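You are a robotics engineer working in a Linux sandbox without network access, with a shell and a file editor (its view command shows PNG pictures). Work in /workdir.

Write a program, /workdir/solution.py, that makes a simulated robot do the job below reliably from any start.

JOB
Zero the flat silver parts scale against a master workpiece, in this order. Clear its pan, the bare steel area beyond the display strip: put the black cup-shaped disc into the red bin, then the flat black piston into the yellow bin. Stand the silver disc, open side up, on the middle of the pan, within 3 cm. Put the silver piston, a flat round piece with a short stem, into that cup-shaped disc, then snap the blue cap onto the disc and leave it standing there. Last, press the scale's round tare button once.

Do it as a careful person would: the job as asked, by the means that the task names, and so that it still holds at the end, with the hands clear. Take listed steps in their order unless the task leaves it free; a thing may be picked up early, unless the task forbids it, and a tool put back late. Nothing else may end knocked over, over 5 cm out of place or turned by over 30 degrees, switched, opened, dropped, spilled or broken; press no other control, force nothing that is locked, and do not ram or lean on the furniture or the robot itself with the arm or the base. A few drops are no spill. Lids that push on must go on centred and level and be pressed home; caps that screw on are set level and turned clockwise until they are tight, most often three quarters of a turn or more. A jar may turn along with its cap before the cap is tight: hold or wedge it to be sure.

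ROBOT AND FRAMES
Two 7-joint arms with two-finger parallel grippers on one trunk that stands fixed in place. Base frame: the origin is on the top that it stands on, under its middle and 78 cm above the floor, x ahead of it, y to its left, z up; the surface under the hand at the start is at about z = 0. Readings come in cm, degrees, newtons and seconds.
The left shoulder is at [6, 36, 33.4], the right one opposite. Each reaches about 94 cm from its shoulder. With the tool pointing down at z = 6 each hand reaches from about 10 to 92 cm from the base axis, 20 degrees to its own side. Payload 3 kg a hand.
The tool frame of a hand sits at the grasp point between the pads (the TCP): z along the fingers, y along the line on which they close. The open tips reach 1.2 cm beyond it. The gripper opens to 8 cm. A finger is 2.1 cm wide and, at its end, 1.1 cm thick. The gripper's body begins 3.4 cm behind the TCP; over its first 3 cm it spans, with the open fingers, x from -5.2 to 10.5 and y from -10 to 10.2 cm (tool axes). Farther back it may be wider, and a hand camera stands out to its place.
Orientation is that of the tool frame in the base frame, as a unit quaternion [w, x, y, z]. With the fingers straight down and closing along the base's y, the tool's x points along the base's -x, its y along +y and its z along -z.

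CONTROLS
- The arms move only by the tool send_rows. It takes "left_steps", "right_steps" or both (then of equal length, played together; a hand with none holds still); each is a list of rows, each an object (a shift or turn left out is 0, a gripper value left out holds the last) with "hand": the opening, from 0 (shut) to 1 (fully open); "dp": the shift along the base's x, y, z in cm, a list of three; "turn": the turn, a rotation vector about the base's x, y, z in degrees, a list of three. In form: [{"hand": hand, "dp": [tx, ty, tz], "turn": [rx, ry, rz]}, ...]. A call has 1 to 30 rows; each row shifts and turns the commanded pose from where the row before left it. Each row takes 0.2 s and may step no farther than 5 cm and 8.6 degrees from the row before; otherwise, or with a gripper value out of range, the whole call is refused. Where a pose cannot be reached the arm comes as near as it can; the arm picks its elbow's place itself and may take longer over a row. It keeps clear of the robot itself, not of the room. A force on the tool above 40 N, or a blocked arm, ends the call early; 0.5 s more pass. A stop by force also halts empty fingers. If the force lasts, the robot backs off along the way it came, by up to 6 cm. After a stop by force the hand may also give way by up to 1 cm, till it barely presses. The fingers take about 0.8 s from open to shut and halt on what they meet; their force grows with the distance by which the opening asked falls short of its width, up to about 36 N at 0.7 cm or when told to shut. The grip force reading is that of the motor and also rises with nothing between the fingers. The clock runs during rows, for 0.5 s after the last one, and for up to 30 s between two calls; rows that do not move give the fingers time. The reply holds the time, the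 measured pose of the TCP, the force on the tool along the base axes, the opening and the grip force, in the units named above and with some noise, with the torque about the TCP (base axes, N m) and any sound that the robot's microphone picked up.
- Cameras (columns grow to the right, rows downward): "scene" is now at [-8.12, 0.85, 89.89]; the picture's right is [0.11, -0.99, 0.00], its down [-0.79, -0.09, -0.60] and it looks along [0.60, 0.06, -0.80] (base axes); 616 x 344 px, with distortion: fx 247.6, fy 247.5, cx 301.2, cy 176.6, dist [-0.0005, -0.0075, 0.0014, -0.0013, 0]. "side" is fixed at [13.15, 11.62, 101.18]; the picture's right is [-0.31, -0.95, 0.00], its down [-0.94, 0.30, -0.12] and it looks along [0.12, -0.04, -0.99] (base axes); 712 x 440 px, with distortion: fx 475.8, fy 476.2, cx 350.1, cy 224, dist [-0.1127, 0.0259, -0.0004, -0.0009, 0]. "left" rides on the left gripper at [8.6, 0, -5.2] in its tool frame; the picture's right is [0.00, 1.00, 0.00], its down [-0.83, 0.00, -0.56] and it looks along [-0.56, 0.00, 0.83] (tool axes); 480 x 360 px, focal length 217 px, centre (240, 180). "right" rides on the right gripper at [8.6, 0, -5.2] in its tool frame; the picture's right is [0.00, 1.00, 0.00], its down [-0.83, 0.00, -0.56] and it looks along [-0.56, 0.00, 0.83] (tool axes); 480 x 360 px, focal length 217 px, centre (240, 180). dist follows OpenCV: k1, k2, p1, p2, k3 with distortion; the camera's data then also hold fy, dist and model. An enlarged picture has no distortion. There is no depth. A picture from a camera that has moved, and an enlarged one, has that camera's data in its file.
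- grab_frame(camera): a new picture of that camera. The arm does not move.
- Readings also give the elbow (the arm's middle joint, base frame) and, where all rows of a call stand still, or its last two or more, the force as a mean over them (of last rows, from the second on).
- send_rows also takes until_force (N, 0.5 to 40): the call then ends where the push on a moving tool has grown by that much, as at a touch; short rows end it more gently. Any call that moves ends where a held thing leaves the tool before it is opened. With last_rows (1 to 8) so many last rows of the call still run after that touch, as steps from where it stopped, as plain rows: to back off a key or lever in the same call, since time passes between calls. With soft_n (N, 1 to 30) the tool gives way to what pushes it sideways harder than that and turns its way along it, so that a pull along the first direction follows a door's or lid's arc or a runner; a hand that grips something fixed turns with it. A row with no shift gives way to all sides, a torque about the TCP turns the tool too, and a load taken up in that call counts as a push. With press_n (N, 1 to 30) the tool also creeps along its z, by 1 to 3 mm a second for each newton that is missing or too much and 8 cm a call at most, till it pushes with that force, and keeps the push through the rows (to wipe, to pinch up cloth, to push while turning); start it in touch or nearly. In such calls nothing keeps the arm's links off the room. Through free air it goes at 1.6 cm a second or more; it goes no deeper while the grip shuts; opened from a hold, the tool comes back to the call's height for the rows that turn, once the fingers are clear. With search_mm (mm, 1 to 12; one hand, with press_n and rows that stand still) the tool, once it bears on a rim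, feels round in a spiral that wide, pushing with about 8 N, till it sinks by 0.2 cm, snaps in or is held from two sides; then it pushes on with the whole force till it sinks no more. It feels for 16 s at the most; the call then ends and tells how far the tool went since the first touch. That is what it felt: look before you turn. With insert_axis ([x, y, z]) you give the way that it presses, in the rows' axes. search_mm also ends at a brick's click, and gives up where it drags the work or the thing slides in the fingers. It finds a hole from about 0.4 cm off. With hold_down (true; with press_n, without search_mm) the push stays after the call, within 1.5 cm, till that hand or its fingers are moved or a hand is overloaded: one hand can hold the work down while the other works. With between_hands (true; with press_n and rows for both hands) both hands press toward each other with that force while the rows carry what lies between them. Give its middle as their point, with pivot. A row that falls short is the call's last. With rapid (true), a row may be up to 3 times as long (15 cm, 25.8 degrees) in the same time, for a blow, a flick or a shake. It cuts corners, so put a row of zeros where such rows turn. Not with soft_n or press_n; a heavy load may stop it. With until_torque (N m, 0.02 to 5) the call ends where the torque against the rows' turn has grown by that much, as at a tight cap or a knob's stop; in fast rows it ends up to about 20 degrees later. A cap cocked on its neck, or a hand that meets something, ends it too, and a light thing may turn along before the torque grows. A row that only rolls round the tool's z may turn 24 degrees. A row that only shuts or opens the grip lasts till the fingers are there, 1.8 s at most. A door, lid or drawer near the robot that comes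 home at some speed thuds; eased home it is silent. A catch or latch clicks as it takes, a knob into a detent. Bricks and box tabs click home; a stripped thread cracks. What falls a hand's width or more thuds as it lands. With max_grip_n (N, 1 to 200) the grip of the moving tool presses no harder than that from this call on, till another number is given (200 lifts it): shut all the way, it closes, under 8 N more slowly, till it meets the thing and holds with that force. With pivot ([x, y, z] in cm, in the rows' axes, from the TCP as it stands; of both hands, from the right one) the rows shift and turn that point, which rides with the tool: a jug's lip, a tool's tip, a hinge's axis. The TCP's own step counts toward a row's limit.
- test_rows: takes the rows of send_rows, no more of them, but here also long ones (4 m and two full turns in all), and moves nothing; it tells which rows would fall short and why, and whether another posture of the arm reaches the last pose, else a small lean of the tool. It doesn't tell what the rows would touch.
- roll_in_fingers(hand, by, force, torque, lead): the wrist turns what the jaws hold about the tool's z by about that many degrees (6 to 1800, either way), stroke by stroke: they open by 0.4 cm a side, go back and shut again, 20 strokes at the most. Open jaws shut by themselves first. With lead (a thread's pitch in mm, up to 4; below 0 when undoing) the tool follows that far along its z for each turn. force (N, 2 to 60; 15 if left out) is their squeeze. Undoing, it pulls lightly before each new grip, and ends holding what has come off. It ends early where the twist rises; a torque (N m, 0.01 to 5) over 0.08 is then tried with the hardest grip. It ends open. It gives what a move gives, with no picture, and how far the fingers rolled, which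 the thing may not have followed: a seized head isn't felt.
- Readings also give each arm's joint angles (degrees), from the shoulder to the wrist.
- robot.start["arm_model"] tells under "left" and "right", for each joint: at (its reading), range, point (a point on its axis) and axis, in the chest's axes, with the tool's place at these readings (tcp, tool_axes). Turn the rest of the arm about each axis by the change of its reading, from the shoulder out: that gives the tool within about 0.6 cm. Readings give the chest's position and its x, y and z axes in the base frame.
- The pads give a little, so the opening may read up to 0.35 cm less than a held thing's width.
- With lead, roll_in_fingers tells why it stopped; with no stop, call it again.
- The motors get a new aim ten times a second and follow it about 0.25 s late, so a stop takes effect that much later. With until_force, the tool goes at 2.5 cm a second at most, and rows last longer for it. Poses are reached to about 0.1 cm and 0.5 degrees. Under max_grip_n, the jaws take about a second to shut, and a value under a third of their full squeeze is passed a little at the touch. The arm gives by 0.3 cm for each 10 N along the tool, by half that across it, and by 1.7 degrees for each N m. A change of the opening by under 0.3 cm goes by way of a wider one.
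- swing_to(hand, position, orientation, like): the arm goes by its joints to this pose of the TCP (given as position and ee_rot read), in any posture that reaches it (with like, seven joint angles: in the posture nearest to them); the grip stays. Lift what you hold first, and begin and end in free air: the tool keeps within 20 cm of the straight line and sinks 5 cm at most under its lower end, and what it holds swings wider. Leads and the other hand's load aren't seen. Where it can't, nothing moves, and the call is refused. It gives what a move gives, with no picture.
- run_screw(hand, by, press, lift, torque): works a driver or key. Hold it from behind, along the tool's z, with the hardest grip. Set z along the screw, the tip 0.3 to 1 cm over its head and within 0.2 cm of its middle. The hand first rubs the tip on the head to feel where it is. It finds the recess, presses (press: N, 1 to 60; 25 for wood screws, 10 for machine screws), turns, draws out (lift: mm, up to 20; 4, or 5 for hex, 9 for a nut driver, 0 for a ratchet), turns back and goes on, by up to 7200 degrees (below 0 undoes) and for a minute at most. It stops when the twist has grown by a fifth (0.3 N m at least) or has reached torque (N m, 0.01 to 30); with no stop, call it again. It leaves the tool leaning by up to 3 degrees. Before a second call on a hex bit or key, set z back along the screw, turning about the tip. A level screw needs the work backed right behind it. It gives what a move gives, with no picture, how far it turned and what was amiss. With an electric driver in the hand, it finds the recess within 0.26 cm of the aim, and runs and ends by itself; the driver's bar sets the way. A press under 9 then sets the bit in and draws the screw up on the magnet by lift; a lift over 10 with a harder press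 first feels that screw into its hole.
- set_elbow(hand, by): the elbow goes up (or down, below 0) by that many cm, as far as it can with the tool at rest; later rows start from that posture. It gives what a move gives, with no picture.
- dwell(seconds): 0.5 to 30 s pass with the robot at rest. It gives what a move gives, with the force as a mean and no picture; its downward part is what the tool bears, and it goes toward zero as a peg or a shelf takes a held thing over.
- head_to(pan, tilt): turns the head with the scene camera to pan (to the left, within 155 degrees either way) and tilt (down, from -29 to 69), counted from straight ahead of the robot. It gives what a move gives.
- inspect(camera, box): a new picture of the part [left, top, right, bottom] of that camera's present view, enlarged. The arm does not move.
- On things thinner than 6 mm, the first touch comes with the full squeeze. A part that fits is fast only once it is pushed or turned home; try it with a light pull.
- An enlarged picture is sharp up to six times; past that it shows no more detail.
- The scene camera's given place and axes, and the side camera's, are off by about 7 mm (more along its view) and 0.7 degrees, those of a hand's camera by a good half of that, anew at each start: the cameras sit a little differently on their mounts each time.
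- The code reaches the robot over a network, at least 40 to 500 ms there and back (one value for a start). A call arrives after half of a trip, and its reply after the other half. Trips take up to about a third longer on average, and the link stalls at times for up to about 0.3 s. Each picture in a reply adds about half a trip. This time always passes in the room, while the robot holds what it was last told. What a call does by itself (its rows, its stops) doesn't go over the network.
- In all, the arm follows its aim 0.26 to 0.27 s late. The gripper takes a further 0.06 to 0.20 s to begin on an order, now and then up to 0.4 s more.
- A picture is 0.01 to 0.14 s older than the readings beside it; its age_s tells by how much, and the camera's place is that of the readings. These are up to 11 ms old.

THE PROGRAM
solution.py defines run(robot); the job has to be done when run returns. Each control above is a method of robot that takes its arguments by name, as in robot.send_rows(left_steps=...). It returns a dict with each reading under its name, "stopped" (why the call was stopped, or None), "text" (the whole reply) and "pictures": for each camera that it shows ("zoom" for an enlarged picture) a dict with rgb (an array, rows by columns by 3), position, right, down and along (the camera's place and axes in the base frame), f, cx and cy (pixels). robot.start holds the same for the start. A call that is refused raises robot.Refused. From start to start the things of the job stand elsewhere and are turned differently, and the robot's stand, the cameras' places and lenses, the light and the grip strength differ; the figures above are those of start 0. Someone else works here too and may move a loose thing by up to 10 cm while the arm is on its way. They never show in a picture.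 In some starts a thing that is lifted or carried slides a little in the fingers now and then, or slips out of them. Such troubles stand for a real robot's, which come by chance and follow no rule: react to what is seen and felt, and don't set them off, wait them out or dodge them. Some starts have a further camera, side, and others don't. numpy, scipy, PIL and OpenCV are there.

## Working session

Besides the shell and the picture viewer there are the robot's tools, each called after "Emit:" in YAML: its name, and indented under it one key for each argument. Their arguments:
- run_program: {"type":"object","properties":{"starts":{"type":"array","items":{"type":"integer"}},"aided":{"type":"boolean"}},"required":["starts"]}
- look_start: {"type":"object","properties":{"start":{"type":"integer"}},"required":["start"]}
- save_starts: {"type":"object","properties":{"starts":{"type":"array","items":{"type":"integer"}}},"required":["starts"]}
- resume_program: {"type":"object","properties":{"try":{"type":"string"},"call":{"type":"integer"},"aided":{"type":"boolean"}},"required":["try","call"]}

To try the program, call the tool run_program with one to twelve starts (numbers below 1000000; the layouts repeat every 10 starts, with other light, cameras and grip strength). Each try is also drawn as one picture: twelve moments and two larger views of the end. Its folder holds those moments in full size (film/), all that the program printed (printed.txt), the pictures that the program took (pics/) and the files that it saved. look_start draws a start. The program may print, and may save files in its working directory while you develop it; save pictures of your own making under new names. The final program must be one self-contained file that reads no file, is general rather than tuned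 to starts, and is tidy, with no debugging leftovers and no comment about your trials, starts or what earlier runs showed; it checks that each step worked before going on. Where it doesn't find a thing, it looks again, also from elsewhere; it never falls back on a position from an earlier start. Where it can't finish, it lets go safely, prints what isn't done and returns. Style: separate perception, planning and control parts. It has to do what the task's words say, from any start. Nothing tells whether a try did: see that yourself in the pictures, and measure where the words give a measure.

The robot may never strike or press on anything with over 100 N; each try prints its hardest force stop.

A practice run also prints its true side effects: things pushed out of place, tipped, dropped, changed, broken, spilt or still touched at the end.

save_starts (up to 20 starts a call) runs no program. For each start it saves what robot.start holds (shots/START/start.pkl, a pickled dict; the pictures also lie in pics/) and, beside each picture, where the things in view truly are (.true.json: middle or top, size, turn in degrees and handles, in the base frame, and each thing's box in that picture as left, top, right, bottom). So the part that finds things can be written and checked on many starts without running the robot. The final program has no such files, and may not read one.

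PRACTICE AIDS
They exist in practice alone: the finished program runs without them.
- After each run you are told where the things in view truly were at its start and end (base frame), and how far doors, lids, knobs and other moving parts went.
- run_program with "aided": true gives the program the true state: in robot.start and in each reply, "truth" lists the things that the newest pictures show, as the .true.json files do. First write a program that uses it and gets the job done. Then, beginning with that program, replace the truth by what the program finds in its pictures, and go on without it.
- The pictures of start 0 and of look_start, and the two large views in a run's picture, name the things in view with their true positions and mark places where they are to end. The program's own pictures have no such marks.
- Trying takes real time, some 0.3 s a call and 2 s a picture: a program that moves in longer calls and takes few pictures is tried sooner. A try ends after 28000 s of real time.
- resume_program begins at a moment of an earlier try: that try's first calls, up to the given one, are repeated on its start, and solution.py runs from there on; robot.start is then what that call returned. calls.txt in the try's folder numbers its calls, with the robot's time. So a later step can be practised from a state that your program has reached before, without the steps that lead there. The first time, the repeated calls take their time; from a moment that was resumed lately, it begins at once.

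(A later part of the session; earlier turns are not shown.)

```bash
cd /workdir; ls; wc -l src/*.py; cat build.py; cat src/a_head.py
```

```text
build.py
dev
pics
runs
shots
solution.py
src
start0
  175 src/a_head.py
  477 src/b_see.py
  357 src/c_plan.py
  698 src/d_ctrl.py
   34 src/z_extra.py
 1741 total
import re,sys
s=''.join(open('/workdir/src/'+f).read() for f in ('a_head.py','b_see.py','c_plan.py','d_ctrl.py'))
if 'final' in sys.argv:
    s=re.sub(r'^ *LOG\(.*\n','',s,flags=re.M); s=re.sub(r'^.*# LOG\n\n?','',s,flags=re.M)
else:
    s+='''

def LOG(*a):
    with open("log.txt","a") as f: f.write(" ".join(str(x) for x in a).replace("np.float64","")+"\\n")
def DUMP(*a):
    import pickle
    with open("dump.pkl","ab") as f: pickle.dump(a,f)
'''
    if 'extra' in sys.argv: s+=open('/workdir/src/z_extra.py').read()
open('/workdir/solution.py','w').write(s)
"""Zero the parts scale against a master workpiece.

The file has four parts: the shapes of the things, perception (pictures in, places out),
planning (places in, hand poses out) and control (the arms and the steps of the job).
Lengths are in cm, angles in degrees, forces in newtons, places in the base frame.
"""
import itertools
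from dataclasses import dataclass, replace

import cv2
import numpy as np
from scipy.optimize import least_squares, minimize
from scipy.signal import correlate
from scipy.spatial.transform import Rotation

UP = np.array([0.0, 0.0, 1.0])


def turned(yaw):
    """The matrix of a turn about the vertical."""
    return Rotation.from_euler("z", yaw, degrees=True).as_matrix()


def flat_distance(a, b):
    return float(np.hypot(a[0] - b[0], a[1] - b[1]))


# ======================================================================================
# Shapes
# ======================================================================================

def circle(radius, centre=(0, 0)):
    angle = np.linspace(0, 2 * np.pi, 120, endpoint=False)
    return np.column_stack([np.cos(angle), np.sin(angle)]) * radius + centre


def oblong(half, corner=0.0, centre=(0, 0)):
    """Evenly spaced points round a rectangle with rounded corners."""
    arc = circle(corner + 1e-3)
    knots = arc + np.sign(np.roll(arc, -1, 0) + arc) * (np.array(half) - corner)
    knots = np.vstack([knots, knots[:1]])
    length = np.r_[0, np.cumsum(np.linalg.norm(np.diff(knots, axis=0), axis=1))]
    along = np.arange(0, length[-1], 0.05)
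    return np.column_stack([np.interp(along, length, knots[:, k]) for k in (0, 1)]) + centre


def box_points(lower, upper, spacing=1.2):
    ticks = [np.linspace(a, b, int(np.ceil((b - a) / spacing)) + 1) for a, b in zip(lower, upper)]
    points = np.array(list(itertools.product(*ticks)))
    return points[(np.isclose(points, lower) | np.isclose(points, upper)).any(1)]


def tube_points(radius, bottom, top):
    return np.array([(x, y, z) for x, y in circle(radius)[::6]
                     for z in np.linspace(bottom, top, int(np.ceil((top - bottom) / 1.2)) + 1)])


@dataclass(frozen=True)
class Shape:
    """A round thing, measured from the middle of its foot."""
    colour: str
    solids: tuple               # tubes: inner radius, outer radius, bottom, top
    edges: tuple                # circular edges that show from near by: radius, height
    face: tuple                 # a circle on its upper face: radius, height
    marks: tuple = ()           # circular edges that show from afar: radius, height, weight
    underside: tuple = ()       # circular edges that show once it has tipped
    waist: float = 0.0          # the height at which it is widest
    grip_width: float = 0.0
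    grip_height: float = 0.0
    tip_height: float = 0.0     # no corner of a finger that takes it goes lower
    usual_lean: float = 20.0    # of the fingers that take it, at most
    righting_turn: float = 80.0     # turned this far, it does not fall back the way it had tipped
    least_score: float = 0.47   # of a fit that counts as a sighting

    @property
    def radius(self):
        return max(solid[1] for solid in self.solids)

    @property
    def height(self):
        return max(solid[3] for solid in self.solids)

    def hull(self, foot, margin=0.0):
        """Points round the thing as it stands there."""
        return foot + tube_points(self.radius + margin, 0, self.height)

    def waist_height(self, axis):
        """How high the middle of its waist is when it lies with its axis this way."""
        return max(radius * np.hypot(*axis[:2]) + (self.waist - z) * axis[2]
                   for _, radius, *heights in self.solids for z in heights)

    def lying_foot(self, place, axis):
        """Its foot when it lies at this place with its axis this way."""
        return place + self.waist_height(axis) * UP - self.waist * axis


def cup_shape(colour, top, grip_height):
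    return Shape(colour, solids=((0, 2.0, 0, 0.5), (1.5, 2.0, 0, top)),
                 edges=((1.935, top), (1.56, top), (1.995, top - 0.07), (1.5, top - 0.07), (0.4, 0.5)),
                 face=(1.75, top), marks=((1.97, top, 0.55), (1.53, top, 0.45)), underside=((1.935, 0), (1.995, 0.07)),
                 waist=top / 2, grip_width=4.0, grip_height=grip_height, tip_height=0.7)


def piston_shape(colour):
    return Shape(colour, solids=((0, 1.43, 0, 0.6), (0, 1.48, 0.26, 0.34), (0, 0.4, 0, 1.55)),
                 edges=((1.365, 0.6), (1.425, 0.535), (1.425, 0.385), (1.47, 0.26), (1.42, 0.07),
                        (0.335, 1.55), (0.4, 1.49)),
                 face=(0.95, 0.6), marks=((1.41, 0.55, 0.75), (0.38, 1.55, 0.25)), underside=((1.365, 0),),
                 waist=0.3, grip_width=0.8, grip_height=1.97, tip_height=0.77, least_score=0.4)


SHAPES = {
    "black disc": cup_shape("black", 2.1, 1.9),
    "black piston": piston_shape("black"),
    "silver disc": cup_shape("silver", 2.5, 2.0),
    "silver piston": piston_shape("silver"),
    "blue cap": Shape("blue", solids=((0, 1.45, 0, 0.4), (0, 2.0, 0.4, 0.8)),
                      edges=((1.935, 0.8), (1.995, 0.735), (2.0, 0.48), (0.45, 0.8)),
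                      face=(1.2, 0.8), marks=((1.98, 0.75, 1.0),), underside=((1.39, 0), (1.45, 0.06), (1.935, 0.4)),
                      waist=0.6, grip_width=4.0, grip_height=1.55, tip_height=0.25, usual_lean=10, righting_turn=110),
    "tare button": Shape("black", solids=((0, 0.9, 0, 0.25),), edges=((0.9, 0.2), (0.9, 0.02)), face=(0.75, 0.25),
                         marks=((0.9, 0.15, 1.0),)),
}
# The silver disc with the silver piston down on its floor; the edges are the piston's.
SEATED_PISTON = Shape("silver", solids=((1.5, 2.0, 0, 2.5), (0, 1.43, 0, 1.1), (0, 0.4, 0, 2.05)),
                      edges=((1.365, 1.1), (1.425, 1.035), (0.335, 2.05), (0.4, 1.99)), face=(0.3, 2.05),
                      least_score=0.4)
BORE_RADIUS = 1.5
CAP_SEAT = 2.1      # the height of the cap's foot over the disc's when it is on

SCALE_HALF, SCALE_TOP, SCALE_CORNER = (8.35, 7.85), 1.8, 1.7
PAN_MIDDLE, TARE_BUTTON, DISPLAY = (1.8, 0.0), (-6.2, -5.2), (-6.15, 0.0)   # in the scale's frame
DISPLAY_HALF = (1.25, 3.0)
BIN_HALF, BIN_TOP, BIN_LOW_END, BIN_SLOPE_START, BIN_FLOOR = (7.5, 5.0), 5.0, 3.0, 2.3, 0.3
PALLET_HALF, PALLET_TOP, PALLET_HOLE, PALLET_HOLE_RADIUS = (5.75, 9.25), 15.2, (3.15, 6.35), 2.15

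CAMERA_PLACE = np.array([8.6, 0.0, -5.2])       # of a hand's camera, in the tool frame
CAMERA_AXES = ((0, 1, 0), (-0.8275, 0, -0.5615), (-0.5615, 0, 0.8275))      # right, down, along
FINGER_TIP = 1.2
PALM = ((-3.2, -10.2, -3.5), (3.2, 10.2, -3.4))


def finger_boxes(opening):
    """Lower and upper corners of the boxes that hold the two fingers, in the tool frame."""
    boxes = []
    for side in (-1, 1):
        for thickness, back, front in ((1.25, -0.9, FINGER_TIP), (2.0, -2.0, -0.7), (2.8, -3.4, -1.8)):
            y = sorted((side * opening / 2, side * (opening / 2 + thickness)))
            boxes.append(((-1.05, y[0], back), (1.05, y[1], front)))
    return boxes


@dataclass(frozen=True)
class Place:
    """Where an oblong thing stands."""
    x: float
    y: float
    yaw: float

    def __repr__(self): return f"({self.x:.1f},{self.y:.1f},{self.yaw:.0f})"  # LOG

    @property
    def middle(self):
        return np.array([self.x, self.y, 0.0])

    def point(self, local, z=0.0):
        return self.middle + turned(self.yaw) @ [local[0], local[1], z]

    def local(self, points):
        return (points - self.middle) @ turned(self.yaw)

    def covers(self, points, half, margin=0.0):
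        return (np.abs(self.local(points)[..., :2]) <= np.add(half, margin)).all(-1)
```

```bash
cd /workdir; cat src/b_see.py
```

```text
# ======================================================================================
# Perception
# ======================================================================================

class View:
    """A picture without distortion, with its camera. `mount` corrects the camera's given pose
    (shift and rotation vector in its own axes); `hidden` are point sets whose hulls block the view."""

    def __init__(self, picture, mount=np.zeros(6), hidden=()):
        self.picture = picture
        self.rgb = picture["rgb"]
        u, _, vt = np.linalg.svd(np.column_stack([picture[k] for k in ("right", "down", "along")]))
        self.origin = picture["position"] + u @ vt @ mount[:3]
        self.axes = u @ vt @ Rotation.from_rotvec(mount[3:]).as_matrix()
        self.focal = picture["f"]
        self.centre = np.array([picture["cx"], picture["cy"]]) - 0.5
        self.mount, self.hidden = mount, hidden
        self._clear = None

    def behind(self, screens):
        """The same view with more of it hidden."""
        return View(self.picture, self.mount, [*self.hidden, *screens])

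    def project(self, points):
        local = np.tensordot(np.asarray(points, float) - self.origin, self.axes, 1)
        return self.centre + self.focal * local[..., :2] / np.maximum(local[..., 2:], 0.1)

    def pixels_per_cm(self, point):
        return self.focal / np.linalg.norm(point - self.origin)

    def clear(self):
        """Zero where the picture is hidden, else one."""
        if self._clear is None:
            self._clear = np.ones(self.rgb.shape[:2], np.float32)
            for corners in self.hidden:
                hull = cv2.convexHull(self.project(corners).round().astype(np.int32))
                cv2.fillConvexPoly(self._clear, hull, 0)
            self._clear = cv2.erode(self._clear, np.ones((5, 5)), borderValue=0)
        return self._clear

    def sample(self, image, points):
        pixels = np.atleast_2d(self.project(points)).astype(np.float32)
        values = cv2.remap(image, pixels[..., 0], pixels[..., 1], cv2.INTER_LINEAR)
        return values.reshape(np.shape(points)[:-1] + image.shape[2:])

    def sees(self, points):
        return self.sample(self.clear(), points) > 0.99


class Grid:
    """A level raster; its rows run along x and its columns along y."""

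    def __init__(self, centre, half, step):
        self.step = step
        self.x, self.y = (np.arange(c - h, c + h + step / 2, step)
                          for c, h in zip(centre, np.broadcast_to(half, 2)))

    def points(self, z=0.0):
        return np.stack(np.broadcast_arrays(self.x[:, None], self.y[None], z), -1)

    def peak(self, scores):
        i, j = np.unravel_index(np.argmax(scores), scores.shape)
        return float(scores[i, j]), self.x[i], self.y[j]


def edge_field(image, blur):
    """Per pixel, the edge's strength (saturating at one) along twice the angle of its normal."""
    smooth = cv2.GaussianBlur(np.sqrt(image.astype(np.float32) + 4), (0, 0), blur)
    across = cv2.Sobel(smooth, cv2.CV_32F, 1, 0, scale=blur / 8)
    down = cv2.Sobel(smooth, cv2.CV_32F, 0, 1, scale=blur / 8)
    aa, dd, ad = (across ** 2).sum(-1), (down ** 2).sum(-1), (across * down).sum(-1)
    strength = np.sqrt(aa + dd)
    return np.dstack([aa - dd, 2 * ad]) / (strength * (strength + 0.25) + 1e-6)[..., None]


def level_edges(views, grid, z):
    """The edge field that the views show on the level z; sharper views count for more."""
    points = grid.points(z)
    total, weight = np.zeros(points.shape[:2] + (2,), np.float32), np.zeros(points.shape[:2], np.float32)
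    for view in views:
        seen = cv2.erode(view.sees(points).astype(np.float32), np.ones((5, 5))) * view.focal ** 2
        if seen.any():
            rows, columns = (np.flatnonzero(seen.any(axis)) for axis in (1, 0))
            part = np.s_[max(rows[0] - 2, 0):rows[-1] + 3, max(columns[0] - 2, 0):columns[-1] + 3]
            shrink = view.pixels_per_cm(points[rows[len(rows) // 2], columns[len(columns) // 2]]) * grid.step
            image = cv2.GaussianBlur(view.rgb, (0, 0), shrink / 2) if shrink > 1.3 else view.rgb
            total[part] += edge_field(view.sample(image, points[part]), 0.9) * seen[part][..., None]
            weight += seen
    return total / np.maximum(weight, 1)[..., None]


def outline_match(field, grid, outlines, yaw=0.0):
    """For each cell, how well the weighted closed outlines fit the edge field when centred there."""
    reach = int(max(np.linalg.norm(line, axis=1).max() for line, _ in outlines) / grid.step) + 2
    kernel = np.zeros((2 * reach + 1, 2 * reach + 1), np.complex64)
    for line, weight in outlines:
        cells = line @ turned(yaw)[:2, :2].T / grid.step + reach
        tangent = (np.roll(cells, -1, 0) - np.roll(cells, 1, 0)) @ [1j, 1]
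        np.add.at(kernel, tuple(cells.round().astype(int).T), -(tangent / abs(tangent)) ** 2 * weight / len(line))
    return correlate(field[..., 0] + 1j * field[..., 1], kernel, "same", "fft").real


def best_place(grid, yaws, scores_at):
    (score, x, y), yaw = max((grid.peak(scores_at(yaw)), yaw) for yaw in yaws)
    return Place(x, y, yaw), score


def descend(cost, start, steps, tolerance):
    start = np.asarray(start, float)
    simplex = np.vstack([start, start + np.diag(steps)])
    return minimize(cost, start, method="Nelder-Mead",
                    options=dict(initial_simplex=simplex, xatol=tolerance, fatol=np.inf, maxfev=600))


SCALE_OUTLINES = [(oblong(SCALE_HALF, SCALE_CORNER), 0.6), (oblong(DISPLAY_HALF, 0, DISPLAY), 0.25),
                  (circle(SHAPES["tare button"].radius, TARE_BUTTON), 0.15)]


def find_scale(views, centre, reach, yaws=range(-180, 180, 4)):
    """The likeliest place of the scale within `reach` of a centre, and its score."""
    for step in (0.25, 0.1):
        grid = Grid(centre, reach + 12, step)
        field = level_edges(views, grid, SCALE_TOP)
        within = np.hypot(grid.x[:, None] - centre[0], grid.y - centre[1]) <= reach
        place, score = best_place(grid, yaws, lambda yaw: within * outline_match(field, grid, SCALE_OUTLINES, yaw))
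        centre, reach, yaws = place.middle, 0.6, place.yaw + np.arange(-3, 3.5)
    return place, score


def find_pallet(views, centre, half):
    outlines = [(oblong(PALLET_HALF), 0.5)]
    outlines += [(circle(PALLET_HOLE_RADIUS, np.multiply(PALLET_HOLE, signs)), 0.125)
                 for signs in itertools.product((-1, 1), repeat=2)]
    grid = Grid(centre, half, 0.25)
    field = level_edges(views, grid, PALLET_TOP)
    return best_place(grid, range(-12, 13, 2), lambda yaw: outline_match(field, grid, outlines, yaw))


def colour_mask(rgb, colour):
    hue, saturation, value = cv2.split(cv2.cvtColor(cv2.GaussianBlur(rgb, (0, 0), 0.8), cv2.COLOR_RGB2HSV))
    middle, spread, least = {"red": (0, 22, 70), "yellow": (48, 17, 80), "blue": (200, 25, 60)}[colour]
    off = np.abs((2.0 * hue - middle + 180) % 360 - 180)
    return ((off < spread) & (saturation > least) & (value > 22)).astype(np.float32)


def filled(mask):
    """The mask without its gaps, holes and bays."""
    closed = cv2.morphologyEx(mask, cv2.MORPH_CLOSE, np.ones((7, 7))).astype(np.uint8)
    outlines, _ = cv2.findContours(closed, cv2.RETR_EXTERNAL, cv2.CHAIN_APPROX_SIMPLE)
    for outline in outlines:
        cv2.fillConvexPoly(closed, cv2.convexHull(outline), 1)
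    return closed.astype(np.float32)


def level_colour(view, grid, colour, levels):
    """One where the view shows the colour on all levels, minus one where it does not, else zero."""
    mask, has, lacks = filled(colour_mask(view.rgb, colour)), False, False
    for z in levels:
        seen, coloured = view.sees(grid.points(z)), view.sample(mask, grid.points(z)) > 0.5
        has, lacks = has | (seen & coloured), lacks | (seen & ~coloured)
    return np.where(lacks, -1, has).astype(np.float32)


def bin_outline(view, place):
    """Where in the picture a bin at this place would be; its low end is at its +x."""
    profile = ((-BIN_HALF[0], 0), (-BIN_HALF[0], BIN_TOP), (BIN_SLOPE_START, BIN_TOP),
               (BIN_HALF[0], BIN_LOW_END), (BIN_HALF[0], 0))
    corners = np.array([(x, y, z) for x, z in profile for y in (-BIN_HALF[1], BIN_HALF[1])])
    pixels = view.project(corners @ turned(place.yaw).T + place.middle)
    hull = cv2.convexHull(np.round(16 * np.clip(pixels, -2000, 2000)).astype(np.int32))
    return cv2.fillConvexPoly(np.zeros(view.rgb.shape[:2], np.uint8), hull, 1, cv2.LINE_8, 4) > 0


def find_bin(view, colour, centre, half):
    """The bin's place, and the share of it that the picture bears out."""
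    grid = Grid(centre, half, 0.4)
    field = level_colour(view, grid, colour, (0.0, BIN_LOW_END))
    cells = Grid((0, 0), 11.2, grid.step).points()

    def scores_at(yaw):
        inside, near = (Place(0, 0, yaw).covers(cells, BIN_HALF, margin) for margin in (0, 1.5))
        return correlate(field, (2.0 * inside - near).astype(np.float32), "same", "fft")

    rough, _ = best_place(grid, np.arange(0.1, 180, 6), scores_at)
    votes = (2 * filled(colour_mask(view.rgb, colour)) - 1) * view.clear()
    fits = [descend(lambda p: -votes[bin_outline(view, Place(*p))].sum(), [rough.x, rough.y, yaw], [1, 1, 6], 0.05)
            for yaw in (rough.yaw, rough.yaw + 180)]
    place = Place(*min(fits, key=lambda fit: fit.fun).x)
    return place, float(field[place.covers(grid.points(), BIN_HALF, -0.5)].sum() * grid.step ** 2
                        / (4 * np.prod(np.subtract(BIN_HALF, 0.5))))


def dark_thing_in_bin(view, colour, place):
    """The place of a dark thing that lies in the bin, whichever way up, or None."""
    grid = Grid(place.middle, 9, 0.1)
    points = grid.points(BIN_FLOOR + 0.8)
    inside = place.covers(points, BIN_HALF, -0.3) & view.sees(points)
    mask = colour_mask(view.rgb, colour)
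    other = view.sample(filled(mask) - mask, points) > 0.5
    value = view.sample(view.rgb.max(-1), points)
    dark = inside & other & (value < np.percentile(value[inside], 70)) if inside.any() else inside
    dark = cv2.morphologyEx(dark.astype(np.uint8), cv2.MORPH_OPEN, np.ones((4, 4))) > 0
    LOG("dark area", dark.sum() * grid.step ** 2)
    return np.median(grid.points(BIN_FLOOR)[dark], axis=0) if dark.sum() * grid.step ** 2 > 2.0 else None


def round_scores(views, shape, grid, floor):
    """For each cell, how much it looks as if the shape stood there on the level `floor`."""
    scores = 0
    for z in {mark[1] for mark in shape.marks}:
        outlines = [(circle(radius), weight) for radius, height, weight in shape.marks if height == z]
        field = level_edges(views, grid, floor + z)
        scores = scores + cv2.dilate(outline_match(field, grid, outlines), np.ones((3, 3)))
    if shape.colour == "blue":
        blue = level_colour(views[0], grid, "blue", (floor + shape.height,))
        scores = scores + 0.3 * (cv2.blur(blue, (int(shape.radius / grid.step),) * 2) - 1)
    return scores


def peaks(grid, scores, least, apart=2.0, most=4):
    """The best few places of a score map, as (score, x, y)."""
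    scores, found = scores.copy(), []
    while len(found) < most and scores.max() > least:
        found.append(grid.peak(cv2.blur(scores, (3, 3))))
        scores[np.hypot(grid.x[:, None] - found[-1][1], grid.y - found[-1][2]) < apart] = -1
    return found


@dataclass(frozen=True)
class Sighting:
    """A round thing as fitted to one picture."""
    foot: np.ndarray
    axis: np.ndarray
    score: float

    @property
    def tilt(self):
        return float(np.degrees(np.arccos(np.clip(self.axis[2], -1, 1))))


def frame_about(axis):
    """A rotation matrix whose third column is the axis."""
    return Rotation.align_vectors([axis], [UP])[0].as_matrix()


def visible_edges(view, shape, foot, frame):
    """Points of the shape's edges, with their tangents, that neither it nor the fingers hide."""
    unit = np.column_stack([circle(1.0), np.zeros(120)])
    points = np.vstack([unit[::1 if radius > 1 else 2] * radius + z * UP for radius, z in shape.edges])
    tangents = np.cross(UP, points)
    sight = (view.origin - foot) @ frame - points
    sight /= np.linalg.norm(sight, axis=1)[:, None]
    probes = points[:, None] + np.arange(0.15, 4, 0.1)[:, None] * sight[:, None]
    radius, z = np.hypot(probes[..., 0], probes[..., 1]), probes[..., 2]
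    shown = view.sees(foot + points @ frame.T)
    for inner, outer, bottom, top in shape.solids:
        shown &= ~((radius > inner + 0.04) & (radius < outer - 0.04) & (z > bottom) & (z < top - 0.04)).any(1)
    return points[shown], tangents[shown]


def edge_pixels(view, points, tangents, foot, frame):
    """Where edge points fall in the picture, and twice the angle of their normals as complex numbers."""
    pixels = view.project(foot + np.stack([points, points + 0.01 * tangents]) @ frame.T)
    normals = -((pixels[1] - pixels[0]) @ [1, 1j]) ** 2
    return pixels[0], normals / (np.abs(normals) + 1e-12)


def rough_places(view, shape, foot, frame, slack, depth):
    """The best few places within `slack` across the line of sight and `depth` along it."""
    ray = foot + shape.face[1] * frame[:, 2] - view.origin
    scale, distance = view.focal / (ray @ view.axes[:, 2]), np.linalg.norm(ray)
    field = edge_field(view.rgb, max(0.025 * scale, 0.8)) @ np.array([1, 1j], np.complex64)
    points, tangents = visible_edges(view, shape, foot, frame)
    rows, columns = (np.arange(n) - n // 2 for n in field.shape)
    within = np.hypot(rows[:, None], columns) < slack * scale
    found, count = [], int(np.ceil(depth / distance / 0.015))
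    for stretch in 0.015 * np.arange(-count, count + 1):
        pixels, normals = edge_pixels(view, points, tangents, foot + stretch * ray, frame)
        kernel = np.zeros_like(field)
        np.add.at(kernel, tuple(np.clip(pixels[:, ::-1].round(), 0, np.array(field.shape) - 1).astype(int).T), normals)
        scores = np.where(within, correlate(field, kernel, "same", "fft").real, -np.inf)
        i, j = np.unravel_index(np.argmax(scores), scores.shape)
        across = view.axes[:, :2] @ [columns[j], rows[i]] / scale
        seen = (ray + across) * ray[2] / (ray + across)[2] if depth == 0 else (ray + across) * (1 + stretch)
        found.append((scores[i, j], foot + seen - ray))
    return [place for _, place in sorted(found, key=lambda item: -item[0])[:3]]


def fit_round(view, shape, foot, axis=UP, slack=1.0, depth=0.0, tilts=()):
    """Fit the shape's edges to a close picture, starting within `slack` of `foot`. Without `depth`
    it keeps its height. It may turn about the axes in `tilts`."""
    foot, frame = np.asarray(foot, float), frame_about(axis)
    ray = foot + shape.face[1] * frame[:, 2] - view.origin
    shifts = frame_about(ray).T * [[1], [1], [0.5 * np.linalg.norm(ray) / shape.radius]] if depth else np.eye(3)[:2]
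    tilts = np.array(tilts, float).reshape(-1, 3) / shape.radius
    blurs = (0.024, 0.013)
    fields = [edge_field(view.rgb, max(blur * view.pixels_per_cm(foot), 0.8)) for blur in blurs]

    def refine(start):
        def posed(values):
            axes = Rotation.from_rotvec(values[len(shifts):] @ tilts).as_matrix() @ frame
            return start + values[:len(shifts)] @ shifts + shape.face[1] * (frame - axes)[:, 2], axes

        def misfit(values):
            pixels, normals = edge_pixels(view, points, tangents, *posed(values))
            edges = cv2.remap(field, pixels[None].astype(np.float32), None, cv2.INTER_LINEAR)[0]
            return -np.mean(edges[:, 0] * normals.real + edges[:, 1] * normals.imag)

        best = np.zeros(len(shifts) + len(tilts))
        for blur, field in zip(blurs, fields):
            points, tangents = visible_edges(view, shape, *posed(best))
            if len(points) < 40:
                return Sighting(foot, axis, 0.0)
            best = descend(misfit, best, np.full(len(best), blur), 0.002).x
        place, axes = posed(best)
        return Sighting(place, axes[:, 2], -misfit(best))

    if len(visible_edges(view, shape, foot, frame)[0]) < 40:
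        return Sighting(foot, axis, 0.0)
    return max(map(refine, rough_places(view, shape, foot, frame, slack, depth)), key=lambda seen: seen.score)


def settled(view, shape, sighting, floor):
    """The sighting's foot, slid along the line of sight until it stands on the level `floor`."""
    ray = sighting.foot + shape.face[1] * UP - view.origin
    return sighting.foot + ray * (floor - sighting.foot[2]) / ray[2]


def has_its_colour(view, shape, foot):
    """Whether the upper face of the thing there has the shape's colour. Against the shiny pan,
    black and silver cannot be told apart."""
    def ring(radius, z):
        return foot + np.column_stack([circle(radius), np.full(120, z)])

    face, around, brightness = ring(*shape.face), ring(shape.radius + 0.9, 0), view.rgb.max(-1)
    if np.median(view.sample(brightness, face)) < 0.68 * np.median(view.sample(brightness, around)):
        colour = "black"
    else:
        colour = "blue" if view.sample(colour_mask(view.rgb, "blue"), face).mean() > 0.7 else "silver"
    return colour == shape.colour or (foot[2] > 0 and shape.colour != "blue")


def fit_mount(looks, height):
    """A hand camera's mount error from looks at one still point of known height.
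    Each look is the picture and the point in the camera's axes. Also gives each look's misfit."""
    def misfits(values):
        errors = []
        for picture, seen in looks:
            view = View(picture, values[:6])
            error = (np.r_[values[6:], height] - view.origin) @ view.axes - seen
            errors.append(error @ frame_about(seen) * [1, 1, 0.1])
        return np.array(errors)

    first = View(looks[0][0])
    prior = 0.01 / np.array([0.5, 0.5, 0.5, 0.008, 0.008, 0.008])
    fit = least_squares(lambda values: np.r_[misfits(values).ravel(), values[:6] * prior],
                        np.r_[np.zeros(6), (first.origin + first.axes @ looks[0][1])[:2]],
                        loss="soft_l1", f_scale=0.015, x_scale=[1, 1, 1, 0.05, 0.05, 0.05, 1, 1])
    return fit.x[:6], np.linalg.norm(misfits(fit.x), axis=1)


def display_reads_zero(view, scale):
    """Whether the display shows two signs of which the first is a ring: '0 g'."""
    grid = Grid(DISPLAY, np.subtract(DISPLAY_HALF, 0.2), 0.025)
    points = grid.points(SCALE_TOP)[::-1, ::-1] @ turned(scale.yaw).T + scale.middle
    grey = view.sample(cv2.cvtColor(view.rgb, cv2.COLOR_RGB2GRAY), points)
    shade = cv2.morphologyEx(cv2.GaussianBlur(grey, (0, 0), 1), cv2.MORPH_BLACKHAT, np.ones((21, 21)))
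    _, ink = cv2.threshold(shade, 0, 255, cv2.THRESH_OTSU)
    contours, links = cv2.findContours(ink, cv2.RETR_CCOMP, cv2.CHAIN_APPROX_SIMPLE)
    boxes = [cv2.boundingRect(contour) for contour in contours]
    signs = sorted((box[0], k) for k, box in enumerate(boxes) if links[0, k, 3] < 0 and box[3] * grid.step > 0.8)
    if len(signs) != 2:
        return False
    first = signs[0][1]
    return any(links[0, k, 3] == first and box[3] > 0.55 * boxes[first][3] for k, box in enumerate(boxes))


class World:
    """What has been seen so far."""

    def __init__(self):
        self.scale = None
        self.pallet = None
        self.bins = {}          # colour: Place
        self.parts = {}         # name: foot
        self.unreached = []     # (side, pose) where an arm has fallen short
        self.taken = []         # places where something unseen stands
        self.misleading = []    # camera places from which a fixture wrongly seemed to have moved

    def floor(self, points):
        """The height of what a thing would stand on there."""
        return SCALE_TOP * self.scale.covers(points, SCALE_HALF) + BIN_FLOOR * self.in_bins(points)

    def in_bins(self, points):
        return np.any([place.covers(points, BIN_HALF) for place in self.bins.values()], axis=0)

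    def pan_middle(self):
        return self.scale.point(PAN_MIDDLE, SCALE_TOP)

    def parts_at(self, point):
        """The parts that stand on, under or over a point."""
        return [name for name, foot in self.parts.items() if flat_distance(foot, point) < SHAPES[name].radius]

    def screens(self, foot, eye):
        """Point sets round what stands between an eye and the part at this place."""
        things = [SHAPES[name].hull(other) for name, other in self.parts.items() if name not in self.parts_at(foot)]
        if foot[2] < SCALE_TOP / 2:
            things.append(np.array([self.scale.point(p, SCALE_TOP) for p in oblong(SCALE_HALF, SCALE_CORNER)[::10]]))
        toward = (eye - foot) * [1, 1, 0] / flat_distance(eye, foot) ** 2
        things = [points[np.abs((points - foot) @ toward - 0.45) < 0.45] for points in things]
        return [points for points in things if len(points) > 2]

    def fixtures(self):
        return {"scale": self.scale, "conveyor": self.pallet,
                "red bin": self.bins.get("red"), "yellow bin": self.bins.get("yellow")}

    def missing(self):
        return [name for name, place in self.fixtures().items() if place is None]

    def note_fixtures(self, views, centre):
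        """Take the scale, the pallet and the bins from a survey, as far as it shows them well."""
        scale, score = find_scale(views, centre, 26)
        if score > (0.55 if self.scale else 0.45):
            self.scale = scale
        if not self.pallet:
            pallet, score = find_pallet(views, (centre[0] + 10, centre[1]), (26, 34))
            LOG("pallet", pallet, round(score, 2))
            self.pallet = pallet if score > 0.36 else None
        for colour in ("red", "yellow"):
            place, share = find_bin(views[0], colour, centre, (30, 50))
            if share > (0.95 if colour in self.bins else 0.8):
                self.bins[colour] = place

    def follow_bins(self, view):
        """Keep up with the bins in a passing view. Gives the colours of those that have left their place."""
        gone = []
        for colour, old in self.bins.items():
            grid = Grid(old.middle, 9, 0.4)
            there = level_colour(view, grid, colour, (0.0, BIN_LOW_END))[old.covers(grid.points(), BIN_HALF, -1.2)]
            if np.mean(there != 0) > 0.15:
                place, share = find_bin(view, colour, old.middle, 21)
                LOG("follow", colour, place, round(share, 2), np.mean(there < 0).round(2))
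                if share > 0.9 and flat_distance(view.origin, place.middle) < view.origin[2]:
                    self.bins[colour] = place
                elif np.mean(there < 0) > 0.2:
                    gone.append(colour)
        return gone

    def follow_scale(self, view):
        """Keep up with the scale in a passing view; tells whether it seems to have left its place."""
        old = self.scale
        there, score_there = find_scale([view], old.middle, 0.6, [old.yaw])
        _, score = find_scale([view], old.middle, 12, old.yaw + np.arange(-24, 25, 4))
        LOG("scale", there, round(score_there, 2), _, round(score, 2))
        if score_there > 0.5:
            self.scale = there
        return score > max(score_there + 0.06, 0.3)

    def candidates(self, views, name, centre):
        """Places where a survey seems to show the part, the likeliest first."""
        shape, grid = SHAPES[name], Grid(centre, (25, 33), 0.1)
        pan, found = Grid(self.scale.middle, 12, 0.1), []
        for area, floor in ((grid, 0.0), (pan, SCALE_TOP)):
            if floor and shape.colour != "black" and not {"black disc", "black piston"} <= set(self.parts):
                continue
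            points = area.points()
            scores = round_scores(views, shape, area, floor) - 0.2 * self.in_bins(points)
            scores[self.scale.covers(points, SCALE_HALF) != bool(floor)] = -1
            others = {**self.parts, "tare button": self.scale.point(TARE_BUTTON)}
            for other, foot in others.items():
                if other != name:
                    scores[np.linalg.norm((points - foot)[..., :2], axis=-1) < SHAPES[other].radius + 0.6] = -1
            bonus = 0.15 * (shape.colour == "black" and floor > 0)
            found += [(score + bonus, np.array([x, y, floor])) for score, x, y in peaks(area, scores, 0.36)]
        return [foot for _, foot in sorted(found, key=lambda item: -item[0])[:3]]
```

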